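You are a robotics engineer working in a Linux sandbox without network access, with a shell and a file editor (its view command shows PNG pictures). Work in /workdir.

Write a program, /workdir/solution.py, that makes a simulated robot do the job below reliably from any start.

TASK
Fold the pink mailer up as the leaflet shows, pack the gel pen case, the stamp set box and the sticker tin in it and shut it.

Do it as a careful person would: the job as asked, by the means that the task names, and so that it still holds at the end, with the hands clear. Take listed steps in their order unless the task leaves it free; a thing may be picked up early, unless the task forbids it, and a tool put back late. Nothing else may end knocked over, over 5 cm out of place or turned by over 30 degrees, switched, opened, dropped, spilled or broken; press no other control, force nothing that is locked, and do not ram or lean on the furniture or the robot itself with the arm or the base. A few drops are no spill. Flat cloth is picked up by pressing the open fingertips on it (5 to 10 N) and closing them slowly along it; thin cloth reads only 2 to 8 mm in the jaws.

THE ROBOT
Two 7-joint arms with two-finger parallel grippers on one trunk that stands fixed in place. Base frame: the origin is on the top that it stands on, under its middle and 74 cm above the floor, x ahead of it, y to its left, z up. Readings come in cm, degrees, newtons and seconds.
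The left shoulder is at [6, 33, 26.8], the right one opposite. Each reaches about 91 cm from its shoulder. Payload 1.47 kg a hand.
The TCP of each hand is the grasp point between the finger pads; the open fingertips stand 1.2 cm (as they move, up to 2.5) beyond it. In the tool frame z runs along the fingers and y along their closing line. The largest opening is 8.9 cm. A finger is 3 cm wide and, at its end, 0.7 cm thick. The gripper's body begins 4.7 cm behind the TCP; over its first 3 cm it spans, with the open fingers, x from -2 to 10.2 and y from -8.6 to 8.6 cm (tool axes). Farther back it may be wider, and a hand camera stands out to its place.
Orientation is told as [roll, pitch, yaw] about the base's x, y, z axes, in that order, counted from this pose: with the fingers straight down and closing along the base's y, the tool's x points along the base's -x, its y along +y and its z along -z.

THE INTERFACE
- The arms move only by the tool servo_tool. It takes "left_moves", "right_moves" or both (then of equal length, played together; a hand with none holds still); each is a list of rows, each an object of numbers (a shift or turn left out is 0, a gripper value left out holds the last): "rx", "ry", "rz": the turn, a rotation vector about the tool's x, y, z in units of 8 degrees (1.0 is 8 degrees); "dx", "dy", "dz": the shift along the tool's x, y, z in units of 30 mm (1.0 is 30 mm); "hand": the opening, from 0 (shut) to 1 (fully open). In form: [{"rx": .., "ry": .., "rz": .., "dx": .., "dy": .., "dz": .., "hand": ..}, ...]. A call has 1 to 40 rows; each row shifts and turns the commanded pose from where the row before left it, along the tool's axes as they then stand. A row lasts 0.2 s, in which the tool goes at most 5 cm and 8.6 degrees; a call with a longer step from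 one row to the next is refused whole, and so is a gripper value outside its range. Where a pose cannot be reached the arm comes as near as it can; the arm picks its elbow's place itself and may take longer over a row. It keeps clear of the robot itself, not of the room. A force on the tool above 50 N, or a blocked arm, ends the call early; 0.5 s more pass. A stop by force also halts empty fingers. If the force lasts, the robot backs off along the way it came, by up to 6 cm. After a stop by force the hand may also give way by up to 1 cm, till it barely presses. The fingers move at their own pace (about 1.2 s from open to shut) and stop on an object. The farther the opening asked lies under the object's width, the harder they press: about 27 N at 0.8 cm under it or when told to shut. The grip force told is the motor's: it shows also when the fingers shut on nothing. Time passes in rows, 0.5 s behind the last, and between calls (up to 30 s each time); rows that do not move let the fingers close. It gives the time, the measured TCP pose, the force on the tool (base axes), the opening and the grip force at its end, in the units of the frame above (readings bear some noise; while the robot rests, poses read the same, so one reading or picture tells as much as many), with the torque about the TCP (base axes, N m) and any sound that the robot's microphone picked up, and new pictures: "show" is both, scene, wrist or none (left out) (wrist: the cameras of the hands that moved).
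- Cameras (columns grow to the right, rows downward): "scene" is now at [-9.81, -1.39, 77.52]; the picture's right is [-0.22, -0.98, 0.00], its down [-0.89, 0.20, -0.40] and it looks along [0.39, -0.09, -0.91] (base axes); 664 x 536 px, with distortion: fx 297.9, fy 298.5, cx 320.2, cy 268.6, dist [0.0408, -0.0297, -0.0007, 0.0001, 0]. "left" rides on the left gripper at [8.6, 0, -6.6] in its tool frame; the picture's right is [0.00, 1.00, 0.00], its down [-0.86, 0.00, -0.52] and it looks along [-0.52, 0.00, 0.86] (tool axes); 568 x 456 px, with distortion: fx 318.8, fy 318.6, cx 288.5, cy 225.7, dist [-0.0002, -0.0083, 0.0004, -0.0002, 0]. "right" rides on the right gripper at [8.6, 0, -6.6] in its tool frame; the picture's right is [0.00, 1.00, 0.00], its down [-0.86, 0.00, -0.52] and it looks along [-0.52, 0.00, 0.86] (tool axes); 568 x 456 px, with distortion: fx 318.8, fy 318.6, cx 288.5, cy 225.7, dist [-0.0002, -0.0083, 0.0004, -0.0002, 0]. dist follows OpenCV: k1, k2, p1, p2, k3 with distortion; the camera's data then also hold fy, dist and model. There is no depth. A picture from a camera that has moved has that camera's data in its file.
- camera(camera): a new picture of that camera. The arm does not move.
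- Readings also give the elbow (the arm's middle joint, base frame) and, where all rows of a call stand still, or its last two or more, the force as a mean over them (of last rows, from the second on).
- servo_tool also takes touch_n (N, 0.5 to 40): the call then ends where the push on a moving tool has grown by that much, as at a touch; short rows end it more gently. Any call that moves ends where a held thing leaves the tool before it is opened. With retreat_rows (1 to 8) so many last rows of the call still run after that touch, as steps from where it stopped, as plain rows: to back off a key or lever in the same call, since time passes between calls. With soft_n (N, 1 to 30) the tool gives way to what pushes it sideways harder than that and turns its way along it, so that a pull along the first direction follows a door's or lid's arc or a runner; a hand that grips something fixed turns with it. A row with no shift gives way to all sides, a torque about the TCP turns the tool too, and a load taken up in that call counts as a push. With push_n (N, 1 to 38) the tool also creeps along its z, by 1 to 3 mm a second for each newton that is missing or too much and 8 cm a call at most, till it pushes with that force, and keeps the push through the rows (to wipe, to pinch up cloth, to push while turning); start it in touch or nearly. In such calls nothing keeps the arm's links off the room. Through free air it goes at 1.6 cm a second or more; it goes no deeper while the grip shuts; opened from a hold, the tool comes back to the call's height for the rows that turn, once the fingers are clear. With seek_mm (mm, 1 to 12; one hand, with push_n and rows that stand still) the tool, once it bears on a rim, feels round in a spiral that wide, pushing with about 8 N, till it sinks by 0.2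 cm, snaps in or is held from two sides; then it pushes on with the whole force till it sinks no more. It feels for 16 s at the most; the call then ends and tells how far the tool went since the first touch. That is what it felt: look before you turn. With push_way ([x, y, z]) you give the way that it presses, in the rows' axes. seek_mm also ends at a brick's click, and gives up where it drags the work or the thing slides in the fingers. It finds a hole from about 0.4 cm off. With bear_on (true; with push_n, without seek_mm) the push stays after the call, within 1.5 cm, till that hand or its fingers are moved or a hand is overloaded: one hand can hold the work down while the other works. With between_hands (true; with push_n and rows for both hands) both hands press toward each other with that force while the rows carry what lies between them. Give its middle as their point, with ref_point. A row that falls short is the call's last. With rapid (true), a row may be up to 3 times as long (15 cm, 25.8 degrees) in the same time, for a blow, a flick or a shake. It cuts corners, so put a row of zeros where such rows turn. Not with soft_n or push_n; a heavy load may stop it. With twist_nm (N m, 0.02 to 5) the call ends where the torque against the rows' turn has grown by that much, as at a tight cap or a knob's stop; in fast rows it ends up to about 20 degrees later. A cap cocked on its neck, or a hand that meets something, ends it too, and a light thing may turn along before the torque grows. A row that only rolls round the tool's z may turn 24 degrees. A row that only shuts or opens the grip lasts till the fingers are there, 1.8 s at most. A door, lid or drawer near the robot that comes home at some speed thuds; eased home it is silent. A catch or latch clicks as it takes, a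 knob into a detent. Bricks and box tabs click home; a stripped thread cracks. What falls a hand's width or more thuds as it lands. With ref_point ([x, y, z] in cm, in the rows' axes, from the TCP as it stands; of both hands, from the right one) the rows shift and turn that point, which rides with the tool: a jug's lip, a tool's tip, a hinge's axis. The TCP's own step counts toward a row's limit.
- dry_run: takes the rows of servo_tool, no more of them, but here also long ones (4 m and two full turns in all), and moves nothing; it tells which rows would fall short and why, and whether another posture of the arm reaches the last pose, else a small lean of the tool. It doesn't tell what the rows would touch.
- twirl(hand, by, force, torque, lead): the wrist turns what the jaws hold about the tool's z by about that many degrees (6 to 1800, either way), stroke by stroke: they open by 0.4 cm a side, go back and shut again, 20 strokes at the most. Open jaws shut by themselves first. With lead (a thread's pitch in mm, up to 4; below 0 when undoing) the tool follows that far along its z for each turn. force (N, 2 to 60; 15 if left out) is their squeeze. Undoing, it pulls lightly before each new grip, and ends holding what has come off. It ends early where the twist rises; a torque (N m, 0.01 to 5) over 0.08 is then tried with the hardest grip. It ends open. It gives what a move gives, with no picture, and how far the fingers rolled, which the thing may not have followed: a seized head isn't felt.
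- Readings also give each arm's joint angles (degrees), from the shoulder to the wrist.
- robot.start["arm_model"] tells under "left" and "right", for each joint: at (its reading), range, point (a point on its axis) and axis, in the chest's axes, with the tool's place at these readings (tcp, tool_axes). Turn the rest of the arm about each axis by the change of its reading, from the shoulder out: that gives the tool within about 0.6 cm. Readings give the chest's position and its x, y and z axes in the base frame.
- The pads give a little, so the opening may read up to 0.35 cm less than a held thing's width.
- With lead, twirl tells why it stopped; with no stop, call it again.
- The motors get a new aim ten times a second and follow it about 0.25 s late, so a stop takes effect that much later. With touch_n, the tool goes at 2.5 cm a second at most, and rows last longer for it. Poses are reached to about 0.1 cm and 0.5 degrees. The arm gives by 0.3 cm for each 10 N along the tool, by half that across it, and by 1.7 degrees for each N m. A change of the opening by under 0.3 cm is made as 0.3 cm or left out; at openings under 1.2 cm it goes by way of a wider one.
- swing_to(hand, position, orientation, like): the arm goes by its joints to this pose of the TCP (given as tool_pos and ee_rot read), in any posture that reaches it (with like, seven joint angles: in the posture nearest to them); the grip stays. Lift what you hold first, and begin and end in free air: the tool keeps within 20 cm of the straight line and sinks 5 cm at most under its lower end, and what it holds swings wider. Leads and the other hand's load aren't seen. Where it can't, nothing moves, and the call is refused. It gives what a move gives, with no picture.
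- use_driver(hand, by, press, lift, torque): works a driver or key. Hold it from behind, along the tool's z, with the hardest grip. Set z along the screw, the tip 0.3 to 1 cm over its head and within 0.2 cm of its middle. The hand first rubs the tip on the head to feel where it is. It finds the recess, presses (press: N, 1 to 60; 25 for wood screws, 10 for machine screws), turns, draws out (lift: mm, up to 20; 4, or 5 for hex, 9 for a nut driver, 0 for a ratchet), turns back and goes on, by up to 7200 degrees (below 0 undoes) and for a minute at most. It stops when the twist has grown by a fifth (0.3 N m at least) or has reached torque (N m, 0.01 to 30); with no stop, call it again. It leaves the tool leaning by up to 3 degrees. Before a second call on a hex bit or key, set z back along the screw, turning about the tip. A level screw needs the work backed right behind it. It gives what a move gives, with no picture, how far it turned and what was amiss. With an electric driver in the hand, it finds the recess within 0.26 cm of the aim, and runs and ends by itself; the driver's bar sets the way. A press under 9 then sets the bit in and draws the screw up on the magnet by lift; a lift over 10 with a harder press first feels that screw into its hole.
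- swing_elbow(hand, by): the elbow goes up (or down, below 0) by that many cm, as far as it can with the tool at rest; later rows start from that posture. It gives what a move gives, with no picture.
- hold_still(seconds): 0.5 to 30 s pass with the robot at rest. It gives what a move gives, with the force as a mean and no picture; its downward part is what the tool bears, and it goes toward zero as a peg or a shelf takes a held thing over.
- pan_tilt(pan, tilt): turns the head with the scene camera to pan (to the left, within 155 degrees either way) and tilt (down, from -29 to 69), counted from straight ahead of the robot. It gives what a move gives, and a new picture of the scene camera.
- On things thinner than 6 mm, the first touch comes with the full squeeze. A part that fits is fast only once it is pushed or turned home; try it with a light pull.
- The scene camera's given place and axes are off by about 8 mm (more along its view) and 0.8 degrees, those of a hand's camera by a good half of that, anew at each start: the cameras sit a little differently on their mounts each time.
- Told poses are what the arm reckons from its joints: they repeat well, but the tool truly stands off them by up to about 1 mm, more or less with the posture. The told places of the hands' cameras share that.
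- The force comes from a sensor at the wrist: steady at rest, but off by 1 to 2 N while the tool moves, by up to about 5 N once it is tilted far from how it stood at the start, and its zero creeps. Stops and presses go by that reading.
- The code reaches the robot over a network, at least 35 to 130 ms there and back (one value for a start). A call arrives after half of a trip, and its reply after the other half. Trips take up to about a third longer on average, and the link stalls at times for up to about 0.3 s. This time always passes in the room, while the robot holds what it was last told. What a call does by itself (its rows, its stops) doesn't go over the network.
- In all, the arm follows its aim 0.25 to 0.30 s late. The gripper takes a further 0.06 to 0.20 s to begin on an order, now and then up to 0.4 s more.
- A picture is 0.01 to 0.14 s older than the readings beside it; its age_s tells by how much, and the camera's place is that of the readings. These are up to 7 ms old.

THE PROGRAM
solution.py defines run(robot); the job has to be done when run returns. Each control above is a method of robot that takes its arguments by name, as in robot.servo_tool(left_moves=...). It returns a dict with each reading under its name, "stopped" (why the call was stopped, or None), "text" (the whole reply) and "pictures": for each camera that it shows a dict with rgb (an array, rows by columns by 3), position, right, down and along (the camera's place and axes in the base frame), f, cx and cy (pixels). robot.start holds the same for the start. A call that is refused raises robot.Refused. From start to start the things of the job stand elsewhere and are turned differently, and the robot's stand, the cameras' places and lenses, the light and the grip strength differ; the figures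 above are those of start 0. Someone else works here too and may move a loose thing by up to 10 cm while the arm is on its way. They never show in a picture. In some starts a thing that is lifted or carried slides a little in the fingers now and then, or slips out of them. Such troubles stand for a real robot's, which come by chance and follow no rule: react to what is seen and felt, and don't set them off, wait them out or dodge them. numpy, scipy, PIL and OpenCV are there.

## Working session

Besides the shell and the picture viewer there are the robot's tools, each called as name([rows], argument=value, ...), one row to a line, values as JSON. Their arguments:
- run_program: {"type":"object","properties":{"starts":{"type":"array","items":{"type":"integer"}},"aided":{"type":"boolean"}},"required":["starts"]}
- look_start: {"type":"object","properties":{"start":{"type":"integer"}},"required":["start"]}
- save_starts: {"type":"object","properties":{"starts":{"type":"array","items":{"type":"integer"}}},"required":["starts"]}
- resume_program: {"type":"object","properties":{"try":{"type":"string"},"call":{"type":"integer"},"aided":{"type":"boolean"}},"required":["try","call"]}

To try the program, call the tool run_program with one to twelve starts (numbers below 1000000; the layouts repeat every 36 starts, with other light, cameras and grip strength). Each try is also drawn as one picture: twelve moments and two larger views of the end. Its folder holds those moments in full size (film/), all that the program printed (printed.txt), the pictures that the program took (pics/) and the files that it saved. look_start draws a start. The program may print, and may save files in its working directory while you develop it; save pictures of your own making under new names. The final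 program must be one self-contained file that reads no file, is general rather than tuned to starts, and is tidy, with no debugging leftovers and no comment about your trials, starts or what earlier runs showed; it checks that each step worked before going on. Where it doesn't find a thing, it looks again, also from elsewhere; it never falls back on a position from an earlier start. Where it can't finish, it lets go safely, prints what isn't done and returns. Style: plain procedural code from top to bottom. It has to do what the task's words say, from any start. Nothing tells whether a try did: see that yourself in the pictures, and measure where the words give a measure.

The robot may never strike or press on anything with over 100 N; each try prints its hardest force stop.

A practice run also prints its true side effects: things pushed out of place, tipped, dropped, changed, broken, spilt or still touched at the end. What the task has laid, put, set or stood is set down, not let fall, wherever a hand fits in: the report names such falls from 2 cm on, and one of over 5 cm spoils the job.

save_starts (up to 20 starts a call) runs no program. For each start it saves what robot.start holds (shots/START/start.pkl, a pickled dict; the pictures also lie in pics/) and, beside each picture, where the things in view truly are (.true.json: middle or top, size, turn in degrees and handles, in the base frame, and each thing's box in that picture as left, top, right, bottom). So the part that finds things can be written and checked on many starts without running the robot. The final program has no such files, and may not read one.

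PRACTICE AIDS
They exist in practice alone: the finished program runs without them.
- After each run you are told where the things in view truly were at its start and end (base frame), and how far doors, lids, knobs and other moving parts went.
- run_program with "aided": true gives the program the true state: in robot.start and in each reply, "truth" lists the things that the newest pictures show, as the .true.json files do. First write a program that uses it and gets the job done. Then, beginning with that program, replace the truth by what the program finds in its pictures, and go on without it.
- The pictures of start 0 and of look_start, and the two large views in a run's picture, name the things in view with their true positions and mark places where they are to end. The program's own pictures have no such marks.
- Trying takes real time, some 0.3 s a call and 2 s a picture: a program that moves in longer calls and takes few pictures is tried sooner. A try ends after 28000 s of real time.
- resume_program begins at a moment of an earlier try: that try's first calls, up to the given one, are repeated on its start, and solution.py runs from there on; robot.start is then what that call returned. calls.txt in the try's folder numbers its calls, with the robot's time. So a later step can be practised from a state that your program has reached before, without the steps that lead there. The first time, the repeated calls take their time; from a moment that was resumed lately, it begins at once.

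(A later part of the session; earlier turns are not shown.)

View /workdir/v/a.png

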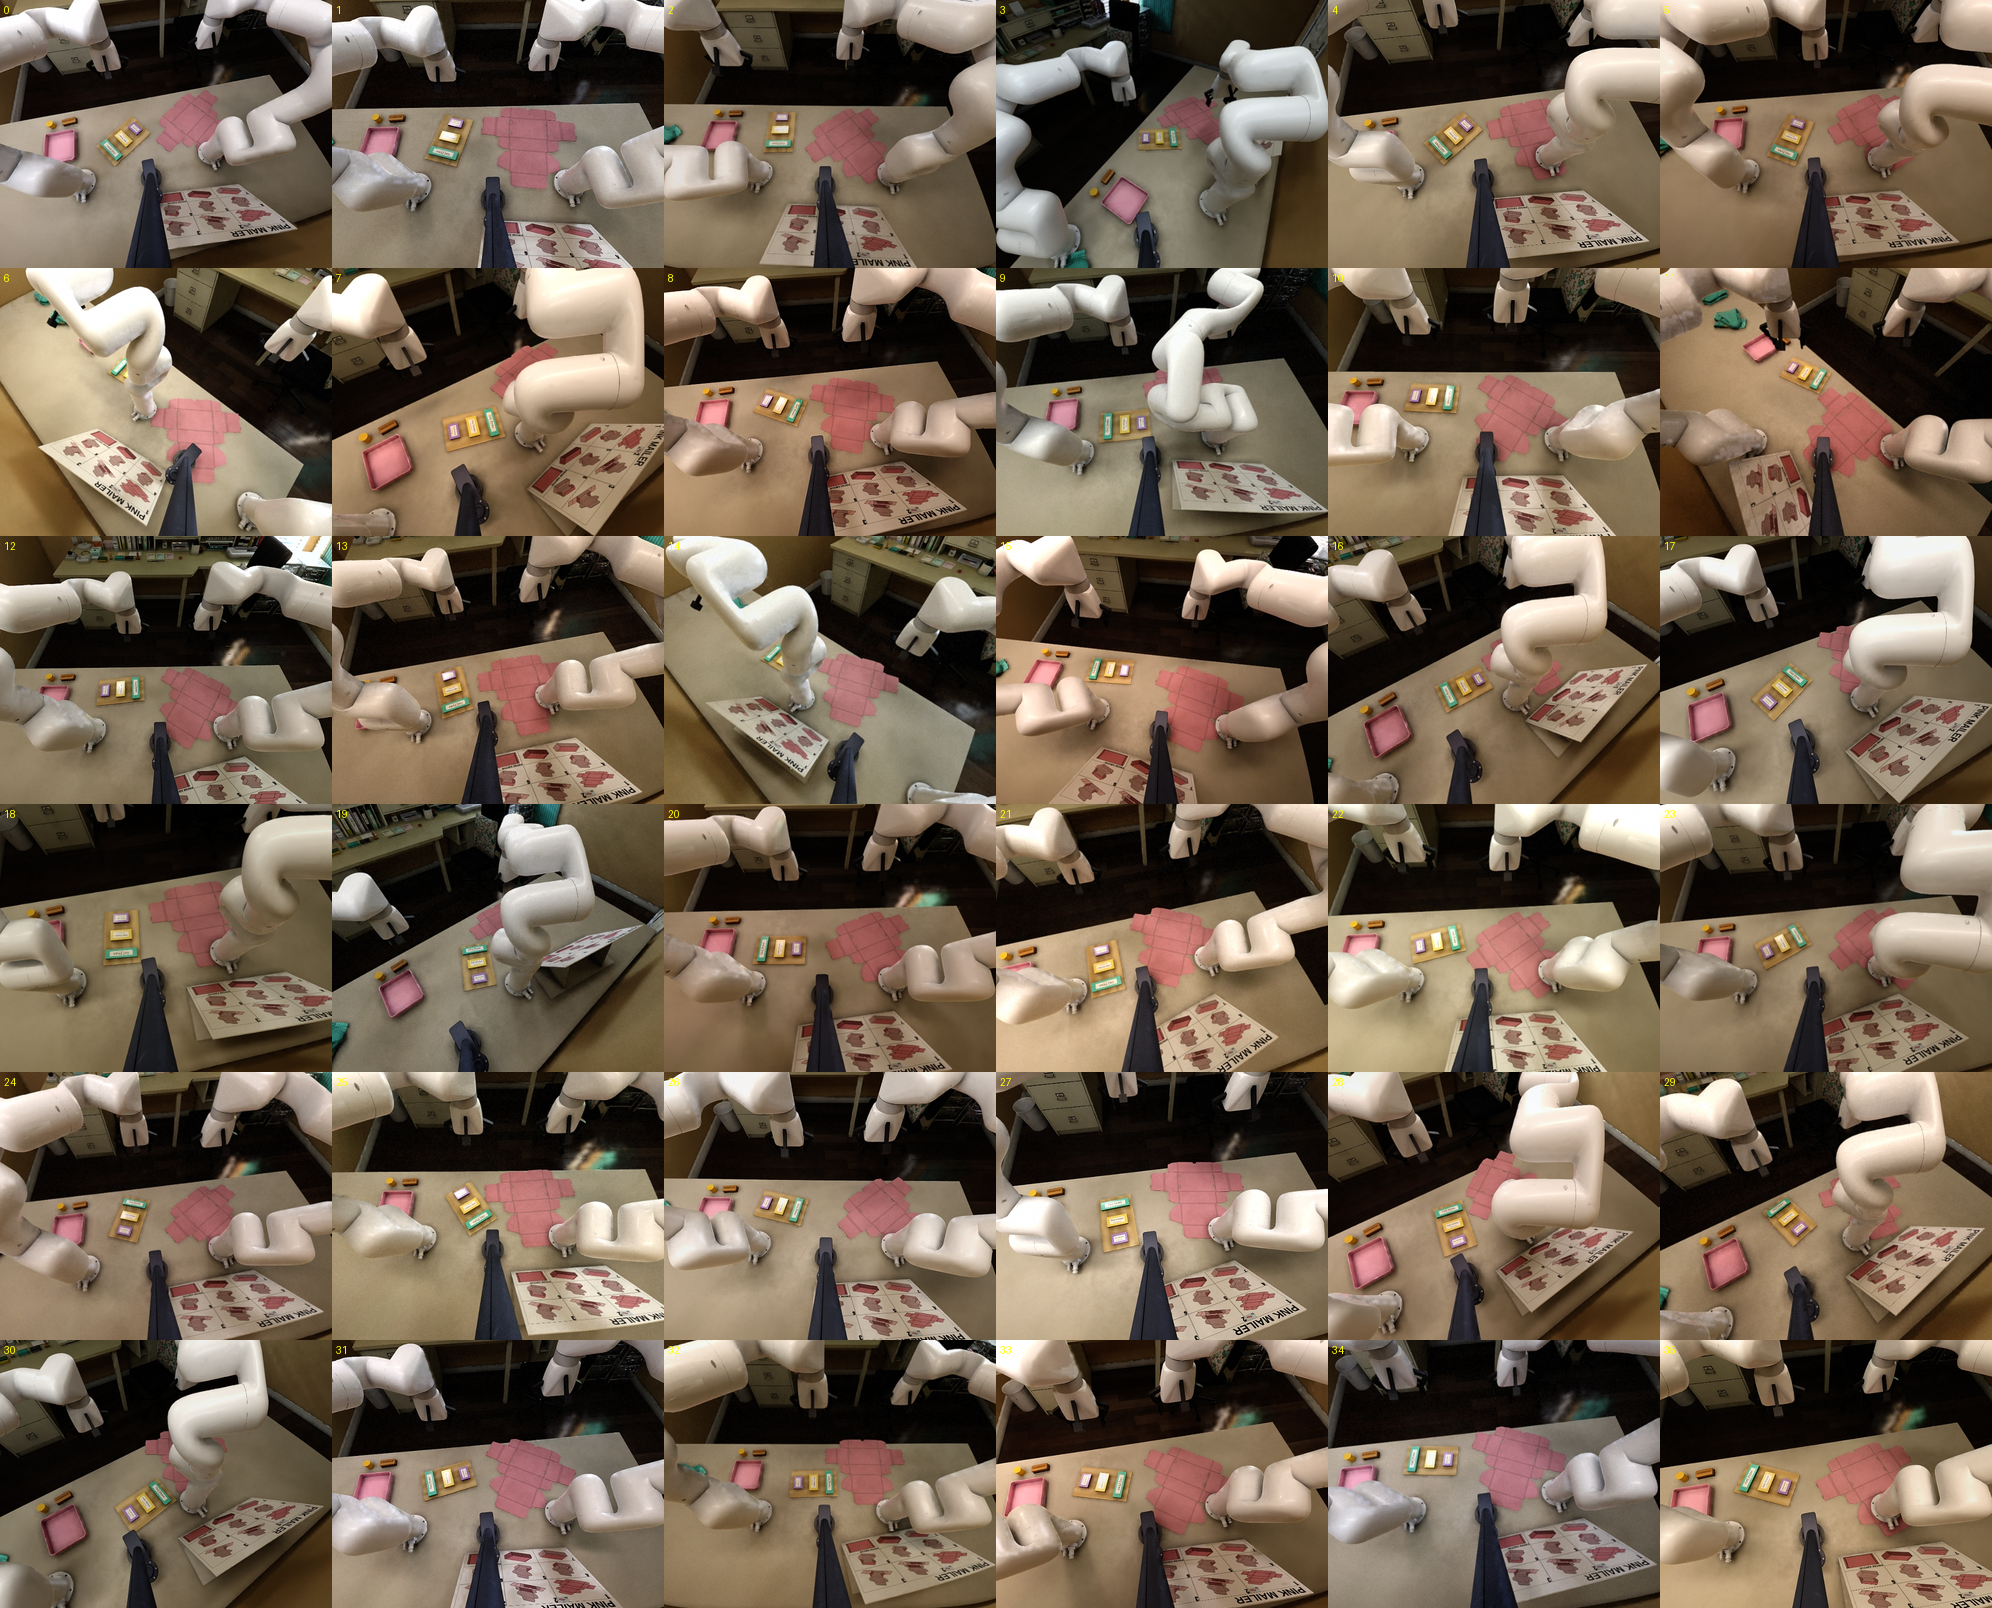

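```bash
cd /workdir; python3 -c "
import json,pickle,numpy as np,collections
A=collections.defaultdict(list)
for i in range(36):
    T={}
    for c in ['scene','left','right']:
        for t in json.load(open(f'shots/{i}/pics/000_{c}.true.json'))['things']: T[t['name']]=t
    m=T['pink mailer']; a=np.radians(m['yaw']-90)
    R=np.array([[np.cos(a),-np.sin(a),0],[np.sin(a),np.cos(a),0],[0,0,1]])
    c=np.array(m['centre']);c[2]=0
    for n,t in T.items():
        if 'pink' in n:
            for k in ['centre','pivot','top']:
                if k in t: A[n,k].append(R.T@(np.array(t[k])-c))
            if 'axis' in t: A[n,'axis'].append(R.T@np.array(t['axis']))
            if 'handles' in t: A[n,'h'].append(R.T@(np.array(t['handles'][0])-c))
            if 'shut_open' in t: A[n,'so'].append(t['shut_open'])
    if i in (0,2,3,6,7,11,14,19): print(i,[(n,t['centre'],t.get('size'),t.get('yaw'),t.get('tilt')) for n,t in T.items() if 'pink' not in n and 'centre' in t])
for k in sorted(A): print(k,np.round(np.mean(A[k],0),2),np.round(np.std(A[k],0),2),len(A[k]))
"
```

```text
0 [('gel pen case', [19.2, 17.6, 1.4], [13.5, 4.0, 1.6], 33.0, 0), ('stamp set box', [23.9, 10.5, 1.5], [9.5, 4.8, 1.7], 33.0, 0), ('sticker tin', [28.6, 3.4, 1.4], [7.0, 4.5, 1.6], 33.0, 0), ('order board', [23.9, 10.5, 0.3], [16.0, 26.0, 0.6], 33.0, 0), ('burnisher', [41.5, 39.0, 1.2], [7.5, 3.5, 2.4], 94.0, 0)]
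2 [('gel pen case', [21.9, 25.5, 1.4], [13.5, 4.0, 1.6], 91.0, 0), ('stamp set box', [30.4, 25.7, 1.5], [9.5, 4.8, 1.7], 91.0, 0), ('sticker tin', [38.9, 25.8, 1.4], [7.0, 4.5, 1.6], 91.0, 0), ('order board', [30.4, 25.7, 0.3], [16.0, 26.0, 0.6], 91.0, 0), ('burnisher', [41.5, 54.0, 1.2], [7.5, 3.5, 2.4], 94.0, 0)]
3 [('gel pen case', [46.7, -25.8, 1.4], [13.5, 4.0, 1.6], 169.0, 0), ('stamp set box', [48.3, -17.5, 1.5], [9.5, 4.8, 1.7], 169.0, 0), ('sticker tin', [50.0, -9.1, 1.4], [7.0, 4.5, 1.6], 169.0, 0), ('mailer leaflet', [30.8, -66.5, 13.3], [42.0, 19.3, 26.5], 136.0, 0), ('order board', [48.3, -17.5, 0.3], [16.0, 26.0, 0.6], 169.0, 0)]
6 [('gel pen case', [14.5, 64.4, 1.4], [13.5, 4.0, 1.6], 11.0, 0), ('stamp set box', [16.1, 56.1, 1.5], [9.5, 4.8, 1.7], 11.0, 0), ('sticker tin', [17.8, 47.7, 1.4], [7.0, 4.5, 1.6], 11.0, 0), ('order board', [16.1, 56.1, 0.3], [16.0, 26.0, 0.6], 11.0, 0), ('caddy', [16.5, 93.0, 1.8], [15.0, 17.0, 3.5], 90.0, 0), ('burnisher', [31.5, 89.0, 1.2], [7.5, 3.5, 2.4], 94.0, 0)]
7 [('gel pen case', [19.3, -21.3, 1.4], [13.5, 4.0, 1.6], 163.0, 0), ('stamp set box', [21.7, -13.1, 1.5], [9.5, 4.8, 1.7], 163.0, 0), ('sticker tin', [24.1, -5.0, 1.4], [7.0, 4.5, 1.6], 163.0, 0), ('order board', [21.7, -13.1, 0.3], [16.0, 26.0, 0.6], 163.0, 0), ('burnisher', [41.5, 19.0, 1.2], [7.5, 3.5, 2.4], 94.0, 0)]
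11 [('gel pen case', [42.1, 3.7, 1.4], [13.5, 4.0, 1.6], 155.0, 0), ('stamp set box', [45.7, 11.4, 1.5], [9.5, 4.8, 1.7], 155.0, 0), ('sticker tin', [49.2, 19.1, 1.4], [7.0, 4.5, 1.6], 155.0, 0), ('order board', [45.7, 11.4, 0.3], [16.0, 26.0, 0.6], 155.0, 0)]
14 [('gel pen case', [15.6, 68.0, 1.4], [13.5, 4.0, 1.6], 9.0, 0), ('stamp set box', [16.9, 59.6, 1.5], [9.5, 4.8, 1.7], 9.0, 0), ('sticker tin', [18.1, 51.2, 1.4], [7.0, 4.5, 1.6], 9.0, 0), ('order board', [16.9, 59.6, 0.3], [16.0, 26.0, 0.6], 9.0, 0)]
19 [('gel pen case', [34.6, -27.1, 1.4], [13.5, 4.0, 1.6], -117.0, 0), ('stamp set box', [27.0, -23.3, 1.5], [9.5, 4.8, 1.7], -117.0, 0), ('sticker tin', [19.5, -19.4, 1.4], [7.0, 4.5, 1.6], -117.0, 0), ('burnisher', [51.5, 9.0, 1.2], [7.5, 3.5, 2.4], 94.0, 0), ('caddy', [36.5, 13.0, 1.8], [15.0, 17.0, 3.5], 90.0, 0)]
('pink mailer', 'centre') [0.  0.  0.2] [0. 0. 0.] 36
('pink mailer back wall', 'axis') [-0.  1.  0.] [0.01 0.   0.  ] 33
('pink mailer back wall', 'centre') [-9.12 -0.    0.2 ] [0.04 0.06 0.  ] 33
('pink mailer back wall', 'pivot') [-5.76 -0.    0.2 ] [0.04 0.04 0.  ] 33
('pink mailer back wall', 'so') [90.  0.] [0. 0.] 33
('pink mailer front wall', 'axis') [ 0. -1.  0.] [0.01 0.   0.  ] 35
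('pink mailer front wall', 'centre') [9.07 0.01 0.2 ] [0.05 0.07 0.  ] 35
('pink mailer front wall', 'pivot') [5.75 0.   0.2 ] [0.03 0.05 0.  ] 35
('pink mailer front wall', 'so') [90.  0.] [0. 0.] 35
('pink mailer inside', 'top') [-0.4  0.   0.3] [0.03 0.04 0.  ] 35
('pink mailer left back ear', 'axis') [-1. -0.  0.] [0.   0.01 0.  ] 16
('pink mailer left back ear', 'centre') [ -8.98 -11.81   0.2 ] [0.09 0.06 0.  ] 16
('pink mailer left back ear', 'h') [ -8.58 -13.8    0.2 ] [0.08 0.06 0.  ] 16
('pink mailer left back ear', 'pivot') [-9.18 -9.25  0.2 ] [0.07 0.07 0.  ] 16
('pink mailer left back ear', 'so') [90.  0.] [0. 0.] 16
('pink mailer left front ear', 'axis') [-1. -0.  0.] [0.   0.01 0.  ] 32
('pink mailer left front ear', 'centre') [  8.97 -11.79   0.2 ] [0.07 0.06 0.  ] 32
('pink mailer left front ear', 'h') [  8.58 -13.78   0.2 ] [0.07 0.05 0.  ] 32
('pink mailer left front ear', 'pivot') [ 9.18 -9.23  0.2 ] [0.05 0.07 0.  ] 32
('pink mailer left front ear', 'so') [90.  0.] [0. 0.] 32
('pink mailer left inner wall', 'axis') [-1. -0.  0.] [0.   0.01 0.  ] 19
('pink mailer left inner wall', 'centre') [-2.000e-02 -2.026e+01  2.000e-01] [0.11 0.04 0.  ] 19
('pink mailer left inner wall', 'h') [ -0.   -22.79   0.2 ] [0.13 0.04 0.  ] 19
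('pink mailer left inner wall', 'pivot') [  0.   -16.96   0.2 ] [0.11 0.04 0.  ] 19
('pink mailer left inner wall', 'so') [90.  0.] [0. 0.] 19
('pink mailer left lid wing', 'axis') [-1. -0.  0.] [0.   0.01 0.  ] 5
('pink mailer left lid wing', 'centre') [-18.04 -10.93   0.2 ] [0.07 0.1  0.  ] 5
('pink mailer left lid wing', 'h') [-19.2  -13.46   0.2 ] [0.06 0.11 0.  ] 5
('pink mailer left lid wing', 'pivot') [-17.89  -8.42   0.2 ] [0.08 0.1  0.  ] 5
('pink mailer left lid wing', 'so') [90.  0.] [0. 0.] 5
('pink mailer left outer wall', 'axis') [-1. -0.  0.] [0.   0.01 0.  ] 31
('pink mailer left outer wall', 'centre') [  0.   -12.95   0.2 ] [0.08 0.04 0.  ] 31
('pink mailer left outer wall', 'pivot') [-0.   -9.58  0.2 ] [0.07 0.04 0.  ] 31
('pink mailer left outer wall', 'so') [90.  0.] [0. 0.] 31
('pink mailer left wall top', 'axis') [-1.  0.  0.] [0.   0.01 0.  ] 25
('pink mailer left wall top', 'centre') [ -0.02 -16.64   0.2 ] [0.1  0.04 0.  ] 25
('pink mailer left wall top', 'pivot') [ -0.02 -16.27   0.2 ] [0.09 0.04 0.  ] 25
('pink mailer left wall top', 'so') [90.  0.] [0. 0.] 25
('pink mailer lid', 'axis') [-0.  1.  0.] [0. 0. 0.] 6
('pink mailer lid', 'centre') [-18.06  -0.05   0.2 ] [0.04 0.1  0.  ] 6
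('pink mailer lid', 'pivot') [-12.49  -0.04   0.2 ] [0.02 0.05 0.  ] 6
('pink mailer lid', 'so') [90.  0.] [0. 0.] 6
('pink mailer right back ear', 'axis') [1. 0. 0.] [0. 0. 0.] 18
('pink mailer right back ear', 'centre') [-9.   11.79  0.2 ] [0.06 0.05 0.  ] 18
('pink mailer right back ear', 'h') [-8.59 13.78  0.2 ] [0.08 0.05 0.  ] 18
('pink mailer right back ear', 'pivot') [-9.2   9.23  0.2 ] [0.06 0.05 0.  ] 18
('pink mailer right back ear', 'so') [90.  0.] [0. 0.] 18
('pink mailer right front ear', 'axis') [1. 0. 0.] [0.   0.01 0.  ] 32
('pink mailer right front ear', 'centre') [ 8.96 11.81  0.2 ] [0.07 0.07 0.  ] 32
('pink mailer right front ear', 'h') [ 8.56 13.79  0.2 ] [0.08 0.07 0.  ] 32
('pink mailer right front ear', 'pivot') [9.17 9.25 0.2 ] [0.07 0.07 0.  ] 32
('pink mailer right front ear', 'so') [90.  0.] [0. 0.] 32
('pink mailer right inner wall', 'axis') [ 1. -0.  0.] [0. 0. 0.] 27
('pink mailer right inner wall', 'centre') [ 0.   20.26  0.2 ] [0.11 0.04 0.  ] 27
('pink mailer right inner wall', 'h') [-1.00e-02  2.28e+01  2.00e-01] [0.12 0.04 0.  ] 27
('pink mailer right inner wall', 'pivot') [-1.000e-02  1.697e+01  2.000e-01] [0.1  0.03 0.  ] 27
('pink mailer right inner wall', 'so') [90.  0.] [0. 0.] 27
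('pink mailer right lid wing', 'axis') [1. 0. 0.] [0. 0. 0.] 10
('pink mailer right lid wing', 'centre') [-18.11  10.91   0.2 ] [0.05 0.09 0.  ] 10
('pink mailer right lid wing', 'h') [-19.25  13.4    0.2 ] [0.07 0.1  0.  ] 10
('pink mailer right lid wing', 'pivot') [-17.92   8.42   0.2 ] [0.05 0.06 0.  ] 10
('pink mailer right lid wing', 'so') [90.  0.] [0. 0.] 10
('pink mailer right outer wall', 'axis') [1. 0. 0.] [0.   0.01 0.  ] 30
('pink mailer right outer wall', 'centre') [-1.000e-02  1.296e+01  2.000e-01] [0.09 0.04 0.  ] 30
('pink mailer right outer wall', 'pivot') [-0.02  9.59  0.2 ] [0.06 0.04 0.  ] 30
('pink mailer right outer wall', 'so') [90.  0.] [0. 0.] 30
('pink mailer right wall top', 'axis') [1. 0. 0.] [0. 0. 0.] 28
('pink mailer right wall top', 'centre') [-1.000e-02  1.665e+01  2.000e-01] [0.11 0.04 0.  ] 28
('pink mailer right wall top', 'pivot') [-1.000e-02  1.629e+01  2.000e-01] [0.09 0.05 0.  ] 28
('pink mailer right wall top', 'so') [90.  0.] [0. 0.] 28
('pink mailer tuck flap', 'axis') [-0.  1.  0.] [0.01 0.   0.  ] 3
('pink mailer tuck flap', 'centre') [-26.66  -0.05   0.2 ] [0.01 0.18 0.  ] 3
('pink mailer tuck flap', 'h') [-28.84  -0.04   0.2 ] [0.03 0.21 0.  ] 3
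('pink mailer tuck flap', 'pivot') [-23.65  -0.05   0.2 ] [0.01 0.17 0.  ] 3
('pink mailer tuck flap', 'so') [90.  0.] [0. 0.] 3
```

look_start(start=4)

```text
time: 0.0
left_tool_pos: [51.52, 5.93, 33.98]
left_ee_rot: [0.0, 0.0, 0.0]
left_wrist_force: [0.0, 0.0, 0.0]
left_ft_torque: [0.0, 0.0, 0.0]
left_gripper_width: 8.88
left_gripper_force: 0.1
left_joint angles: [8.0, 11.5, 26.2, 85.7, -5.1, 84.0, -145.8]
left_elbow: [16.0, 29.3, 54.61]
right_tool_pos: [44.91, -45.74, 25.9]
right_ee_rot: [0.0, -0.1, 0.0]
right_wrist_force: [0.0, 0.0, 0.0]
right_ft_torque: [0.0, 0.0, 0.0]
right_gripper_width: 8.88
right_gripper_force: 0.2
right_joint angles: [-73.9, -20.5, 49.5, 124.7, 16.5, 69.7, 147.9]
right_elbow: [7.91, -25.11, 55.41]
chest position: [-0.0, -0.0, 26.81]
chest axes: [[1.0, -0.0002, 0.0], [0.0002, 1.0, 0.0], [0.0, 0.0, 1.0]]
head pan, tilt: [-8.8, 67.2]
pictures: runs/003_start4/pics/000_scene.png, runs/003_start4/pics/000_right.png, runs/003_start4/pics/000_left.png
```

```bash
mkdir -p /workdir/dev && cd /workdir/dev && cat > lib0.py <<'EOF'
import numpy as np, cv2, json
from scipy.spatial.transform import Rotation as Rot
R0 = np.diag([-1.0, 1.0, -1.0])
S = {}
def rpy(r): return Rot.from_euler('xyz', r, degrees=True).as_matrix() @ R0
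def to_rpy(R): return Rot.from_matrix(R @ R0.T).as_euler('xyz', degrees=True)
def pose(h):
    r = S['r']; return np.array(r[h+'_tool_pos'], float), rpy(r[h+'_ee_rot'])
def rows_to(p0, Ra, p1, Rb, step=4.0, turn=8.0, hand=None):
    rv = Rot.from_matrix(Ra.T @ Rb).as_rotvec()
    n = int(max(1, np.ceil(np.linalg.norm(p1-p0)/step), np.ceil(np.degrees(np.linalg.norm(rv))/turn)))
    out = []; R = Ra
    for i in range(n):
        d = R.T @ (p1-p0)/n/3.0; w = np.degrees(rv)/n/8
        row = dict(dx=d[0], dy=d[1], dz=d[2], rx=w[0], ry=w[1], rz=w[2])
        if hand is not None: row['hand'] = hand
        out.append({k: float(v) for k, v in row.items()}); R = R @ Rot.from_rotvec(rv/n).as_matrix()
    return out
def go(h, p, R=None, hand=None, step=4.0, turn=8.0, **kw):
    p0, Ra = pose(h)
    rows = rows_to(p0, Ra, np.array(p, float), Ra if R is None else R, step, turn, hand)
    for i in range(0, len(rows), 40):
        S['r'] = S['robot'].servo_tool(**{h+'_moves': rows[i:i+40]}, **kw)
        if S['r']['stopped']: break
    r = S['r']
    print(h, 'want', np.round(p, 2), 'at', r[h+'_tool_pos'], r[h+'_ee_rot'], 'F', r[h+'_wrist_force'], 'w', r[h+'_gripper_width'], r['stopped'], r[h+'_joint angles'])
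    return r
def frame(z, x):
    z = np.array(z, float); z /= np.linalg.norm(z); x = np.array(x, float); x = x - z*(x@z); x /= np.linalg.norm(x)
    return np.column_stack([x, np.cross(z, x), z])
EOF
cat > e1.py <<'EOF'
def run(robot):
    S['robot'] = robot; S['r'] = robot.start
    print(robot.start.keys()); print(robot.start['truth'])
    print(dir(robot))
    r = robot.pan_tilt(pan=-130, tilt=62); print(r['text'])
    r = robot.pan_tilt(pan=0, tilt=60)
    go('right', [34, -19, 25], rpy([0,0,0]), show='both')
    print(S['r']['text'])
    go('right', [30, -19, 22], rpy([0,31,0]), show='both')
    go('right', [20, -19, 22], rpy([0,31,0]), show='both')
    go('right', [30, -19, 10], rpy([0,31,0]), show='both')
    go('right', [30, -8, 6], rpy([0,31,0]), show='both')
    go('right', [40, -10, 20], rpy([0,0,0]), show='both')
    go('left', [40, 20, 20], frame([0,-1,-0.3],[0,0,1]), show='both')
    go('right', [40, -10, 20], rpy([0,0,0]), hand=0, show='both')
    robot.camera(camera='left')
    go('right', [40, -10, 20], rpy([0,0,90]), hand=0, show='both')
    robot.camera(camera='left')
    go('right', [40, -10, 20], rpy([0,0,90]), hand=1, show='both')
    robot.hold_still(seconds=1)
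    robot.camera(camera='left')
EOF
cat lib0.py e1.py > ../solution.py
```

```text
(no output)
```

run_program(starts=[1], aided=true)

```text
start 1: the program ran to its end; ended at 24 s after 16 calls; force stops 0; side effects: none; picture: runs/004_start1/film.png
truly, at the start (base frame, cm): pink mailer middle [34.3, -18.9, 0.2], turned 84.0 degrees; gel pen case middle [21.3, 22.8, 1.4], turned 74.0 degrees; pink mailer inside top [33.9, -18.9, 0.3], turned 84.0 degrees; stamp set box middle [29.5, 20.4, 1.5], turned 74.0 degrees; sticker tin middle [37.6, 18.1, 1.4], turned 74.0 degrees; pink mailer front wall middle [43.3, -19.9, 0.2], turned to 0.0 degrees (shut 90.0, open 0.0); order board middle [29.5, 20.4, 0.3], turned 74.0 degrees; pink mailer right front ear middle [44.5, -8.2, 0.2], turned to -0.0 degrees (shut 90.0, open 0.0); pink mailer left front ear middle [41.9, -31.6, 0.2], turned to -0.0 degrees (shut 90.0, open 0.0); pink mailer right inner wall middle [36.6, 1.2, 0.2], turned to 0.0 degrees (shut 90.0, open 0.0); pink mailer right outer wall middle [35.8, -6.0, 0.2], turned to -0.0 degrees (shut 90.0, open 0.0); pink mailer left outer wall middle [32.8, -31.8, 0.2], turned to -0.0 degrees (shut 90.0, open 0.0); pink mailer right wall top middle [36.2, -2.4, 0.2], turned to 0.0 degrees (shut 90.0, open 0.0); pink mailer back wall middle [25.2, -17.9, 0.2], turned to -0.0 degrees (shut 90.0, open 0.0); pink mailer left wall top middle [32.4, -35.4, 0.2], turned to 0.0 degrees (shut 90.0, open 0.0); pink mailer right back ear middle [26.7, -6.2, 0.2], turned to 0.0 degrees (shut 90.0, open 0.0)
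truly, at the end (base frame, cm): pink mailer middle [34.3, -18.9, 0.2], turned 84.0 degrees; gel pen case middle [21.3, 22.8, 1.4], turned 74.0 degrees; pink mailer inside top [33.9, -18.9, 0.3], turned 84.0 degrees; stamp set box middle [29.5, 20.4, 1.5], turned 74.0 degrees; sticker tin middle [37.6, 18.1, 1.4], turned 74.0 degrees; pink mailer right front ear middle [44.5, -8.2, 0.2], turned to -0.0 degrees (shut 90.0, open 0.0); pink mailer right outer wall middle [35.8, -6.0, 0.2], turned to -0.0 degrees (shut 90.0, open 0.0); pink mailer right wall top middle [36.2, -2.4, 0.2], turned to 0.0 degrees (shut 90.0, open 0.0); order board middle [29.5, 20.4, 0.3], turned 74.0 degrees; pink mailer front wall middle [43.3, -19.9, 0.2], turned to 0.0 degrees (shut 90.0, open 0.0); pink mailer right inner wall middle [36.6, 1.2, 0.2], turned to 0.0 degrees (shut 90.0, open 0.0); pink mailer right back ear middle [26.7, -6.2, 0.2], turned to 0.0 degrees (shut 90.0, open 0.0); pink mailer back wall middle [25.2, -17.9, 0.2], turned to -0.0 degrees (shut 90.0, open 0.0); pink mailer left front ear middle [41.9, -31.6, 0.2], turned to -0.0 degrees (shut 90.0, open 0.0); pink mailer right lid wing middle [17.6, -6.0, 0.2], turned to 0.0 degrees (shut 90.0, open 0.0); pink mailer left outer wall middle [32.8, -31.8, 0.2], turned to -0.0 degrees (shut 90.0, open 0.0)
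truly, parts that move: pink mailer front wall turns from 90 (shut) to 0 (open) degrees: 0 at the start, 0 to 0 on the way, 0 at the end; pink mailer right front ear turns from 90 (shut) to 0 (open) degrees: -0 at the start, -0 to -0 on the way, -0 at the end; pink mailer left front ear turns from 90 (shut) to 0 (open) degrees: -0 at the start, -0 to -0 on the way, -0 at the end; pink mailer right inner wall turns from 90 (shut) to 0 (open) degrees: 0 at the start, 0 to 0 on the way, 0 at the end; pink mailer right outer wall turns from 90 (shut) to 0 (open) degrees: -0 at the start, -0 to -0 on the way, -0 at the end; pink mailer left outer wall turns from 90 (shut) to 0 (open) degrees: -0 at the start, -0 to -0 on the way, -0 at the end; pink mailer right wall top turns from 90 (shut) to 0 (open) degrees: 0 at the start, 0 to 0 on the way, 0 at the end; pink mailer back wall turns from 90 (shut) to 0 (open) degrees: -0 at the start, -0 to -0 on the way, -0 at the end
force: 0.0
right_joint angles: [95.0, -31.0, -64.8, 123.4, -29.1, 73.2, -137.1]
right_elbow: [11.91, -45.7, 53.09]
chest position: [0.01, -0.0, 26.8]
chest axes: [[1.0, 0.0, 0.0], [0.0, 1.0, 0.0], [0.0, 0.0, 1.0]]
head pan, tilt: [-129.9, 62.1]
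right want [ 34 -19  25] at [33.99, -19.01, 24.94] [0.0, -0.3, -0.1] F [0.2, -0.1, 0.1] w 8.88 None [81.9, -46.9, -42.8, 140.9, -30.6, 78.7, -123.8]
time: 6.3
left_tool_pos: [42.57, 18.12, 23.33]
left_ee_rot: [0.0, 0.0, 0.0]
left_wrist_force: [0.1, 0.0, 0.0]
left_ft_torque: [0.01, 0.01, 0.0]
left_gripper_width: 8.88
left_gripper_force: 0.0
left_joint angles: [38.2, -14.9, -14.9, 131.1, -4.2, 63.4, -154.3]
left_elbow: [4.82, 35.69, 56.38]
right_tool_pos: [33.99, -19.01, 24.94]
right_ee_rot: [0.0, -0.3, -0.1]
right_wrist_force: [0.2, -0.1, 0.1]
right_ft_torque: [0.03, 0.05, 0.0]
right_gripper_width: 8.88
right_gripper_force: 0.0
right_joint angles: [81.9, -46.9, -42.8, 140.9, -30.6, 78.7, -123.8]
right_elbow: [6.91, -52.1, 49.59]
right joints allow a turn about the tool's z of: [360.0, -100.0]
chest position: [0.01, -0.0, 26.8]
chest axes: [[1.0, 0.0, 0.0], [0.0, 1.0, 0.0], [0.0, 0.0, 1.0]]
head pan, tilt: [-0.1, 60.0]
right want [ 30 -19  22] at [29.96, -18.97, 22.07] [0.0, 31.2, 0.2] F [-0.1, 0.0, 0.5] w 8.88 None [96.4, -35.1, -65.2, 130.8, -10.9, 90.9, -135.1]
right want [ 20 -19  22] at [19.99, -19.0, 22.0] [0.0, 30.9, 0.1] F [0.0, 0.4, 0.2] w 8.88 None [83.9, -48.8, -46.9, 147.4, -8.6, 90.6, -124.0]
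right want [ 30 -19  10] at [30.0, -19.03, 10.01] [-0.2, 31.4, -0.3] F [0.0, 0.4, 0.8] w 8.88 None [110.9, -27.0, -88.1, 140.6, -12.7, 70.2, -142.3]
right want [30 -8  6] at [30.07, -8.0, 5.93] [-0.2, 31.0, 0.0] F [0.1, 0.6, 0.4] w 8.88 None [147.8, -35.0, -110.6, 131.8, -14.7, 61.5, -129.3]
right want [ 40 -10  20] at [39.86, -10.07, 20.1] [0.4, -0.3, 0.1] F [0.0, 0.1, 0.1] w 8.88 None [102.7, -24.0, -63.3, 131.6, -24.3, 61.5, -126.5]
left want [40 20 20] at [40.02, 20.04, 19.94] [0.6, 73.5, 90.7] F [0.1, -0.3, 0.2] w 8.88 None [22.7, -1.5, -39.3, 145.4, 66.6, 85.2, -145.3]
right want [ 40 -10  20] at [40.05, -9.99, 19.96] [-0.2, -0.1, 0.0] F [-0.1, 0.5, -0.1] w 1.04 None [103.6, -22.8, -64.2, 130.9, -23.6, 61.6, -126.9]
right want [ 40 -10  20] at [40.07, -9.96, 19.92] [0.0, -0.3, 87.9] F [0.1, 0.3, 0.0] w 0.0 None [157.4, -113.1, -45.9, 123.6, -87.7, 138.3, -175.3]
right want [ 40 -10  20] at [39.9, -10.02, 19.96] [0.4, -0.3, 88.4] F [-0.1, 0.3, 0.0] w 7.18 None [160.5, -115.8, -42.8, 123.4, -89.3, 141.9, -175.4]
```

```bash
cd /workdir; ls runs/004_start1 runs/004_start1/pics runs/004_start1/film| head -120 | column -c 200; head -c 1500 runs/004_start1/printed.txt; echo; grep -o "\['__.*" runs/004_start1/printed.txt; cat runs/004_start1/calls.txt | cut -c1-200
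```

```text
dict_keys(['stopped', 'text', 'time', 'left_tool_pos', 'left_ee_rot', 'left_wrist_force', 'left_ft_torque', 'left_gripper_width', 'left_gripper_force', 'left_joint angles', 'left_elbow', 'right_tool_pos', 'right_ee_rot', 'right_wrist_force', 'right_ft_torque', 'right_gripper_width', 'right_gripper_force', 'right_joint angles', 'right_elbow', 'chest position', 'chest axes', 'head pan, tilt', 'truth', 'pictures', 'arm_model'])
[{'name': 'pink mailer', 'centre': [34.3, -18.9, 0.2], 'size': [19.1, 11.5, 0.3], 'yaw': 84.0, 'tilt': 0, 'foot_top_z': [0.0, 0.3]}, {'name': 'gel pen case', 'centre': [21.3, 22.8, 1.4], 'size': [13.5, 4.0, 1.6], 'yaw': 74.0, 'tilt': 0, 'foot_top_z': [0.6, 2.2]}, {'name': 'pink mailer inside', 'top': [33.9, -18.9, 0.3], 'size': [14.7, 8.8], 'yaw': 84.0}, {'name': 'stamp set box', 'centre': [29.5, 20.4, 1.5], 'size': [9.5, 4.8, 1.7], 'yaw': 74.0, 'tilt': 0, 'foot_top_z': [0.6, 2.3]}, {'name': 'sticker tin', 'centre': [37.6, 18.1, 1.4], 'size': [7.0, 4.5, 1.6], 'yaw': 74.0, 'tilt': 0, 'foot_top_z': [0.6, 2.2]}, {'name': 'pink mailer front wall', 'centre': [43.3, -19.9, 0.2], 'moves': 'turns', 'axis': [-0.11, -0.99, 0.0], 'pivot': [40.0, -19.5, 0.2], 'now': 0.0, 'shut_open': [90.0, 0.0]}, {'name': 'order board', 'centre': [29.5, 20.4, 0.3], 'size': [16.0, 26.0, 0.6], 'yaw': 74.0, 'tilt': 0, 'foot_top_z': [0.0, 0.6]}, {'name': 'pink mailer right front ear', 'centre': [44.5, -8.2, 0.2], 'handles': [[44.4, -6.2, 0.2]], 'moves': 'turns', 'axis': [0.99, -0.11, 0.
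1 2.5 s pan_tilt
2 5.1 s pan_tilt
3 6.3 s servo_tool
4 7.7 s servo_tool
5 8.8 s servo_tool
6 10.2 s servo_tool
7 11.4 s servo_tool
8 13.0 s servo_tool
9 16.4 s servo_tool
10 17.7 s servo_tool
11 17.8 s camera
12 20.9 s servo_tool
13 20.9 s camera
14 22.3 s servo_tool
15 23.8 s hold_still
16 23.9 s camerabash: column: command not found
```

View /workdir/runs/004_start1/film.png

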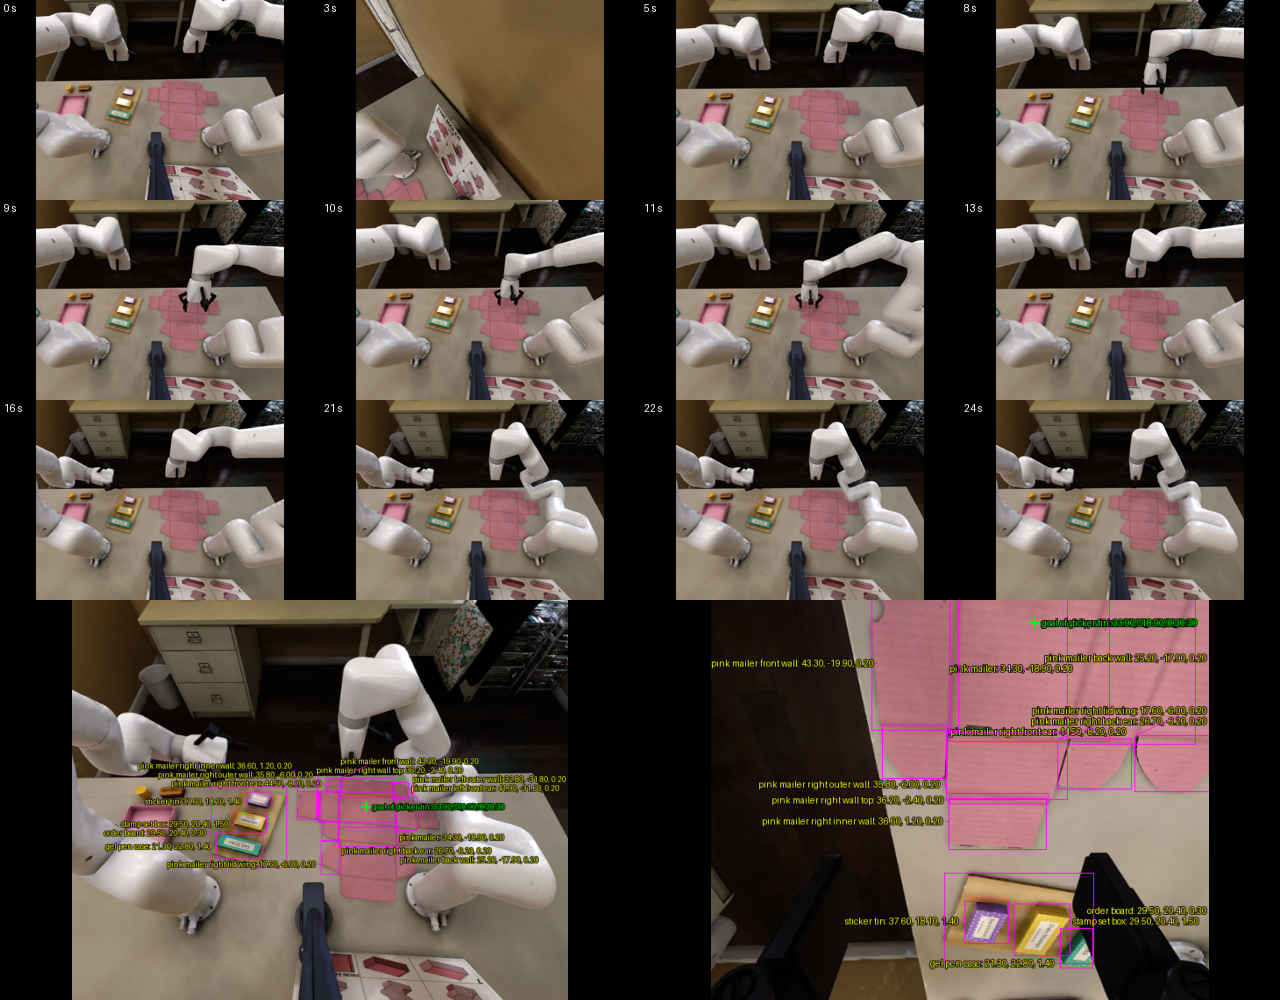

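```bash
cd /workdir; ls runs/004_start1 runs/004_start1/film; ls runs/004_start1/pics | grep png | tr '\n' ' '; cat > dev/mont.py <<'EOF'
import sys
from PIL import Image, ImageDraw
# mont.py out cols scale files...
out, cols, sc = sys.argv[1], int(sys.argv[2]), float(sys.argv[3])
ims = [Image.open(f).convert('RGB') for f in sys.argv[4:]]
ims = [i.resize((int(i.width*sc), int(i.height*sc)), Image.LANCZOS) for i in ims]
w, h = max(i.width for i in ims), max(i.height for i in ims)
W = Image.new('RGB', (w*cols, h*((len(ims)+cols-1)//cols)))
for k, (i, f) in enumerate(zip(ims, sys.argv[4:])):
    ImageDraw.Draw(i).text((3, 3), f.split('/')[-1], fill=(255, 255, 0)); W.paste(i, ((k % cols)*w, (k//cols)*h))
W.save(out)
EOF
```

```text
runs/004_start1:
calls.txt
film
film.png
pics
printed.txt
solution.py

runs/004_start1/film:
00_0s.png
01_3s.png
02_5s.png
03_8s.png
04_9s.png
05_10s.png
06_11s.png
07_13s.png
08_16s.png
09_21s.png
10_22s.png
11_24s.png
000_left.png 000_right.png 000_scene.png 001_scene.png 002_scene.png 003_right.png 003_scene.png 004_right.png 004_scene.png 005_right.png 005_scene.png 006_right.png 006_scene.png 007_right.png 007_scene.png 008_right.png 008_scene.png 009_left.png 009_scene.png 010_right.png 010_scene.png 011_left.png 012_right.png 012_scene.png 013_left.png 014_right.png 014_scene.png 016_left.png 
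```

```bash
cd /workdir/runs/004_start1/pics; python3 /workdir/dev/mont.py /workdir/v/a.png 3 1.15 004_right.png 005_right.png 006_right.png 007_right.png 011_left.png 013_left.png 016_left.png 010_right.png 001_scene.png
```

```text
(no output)
```

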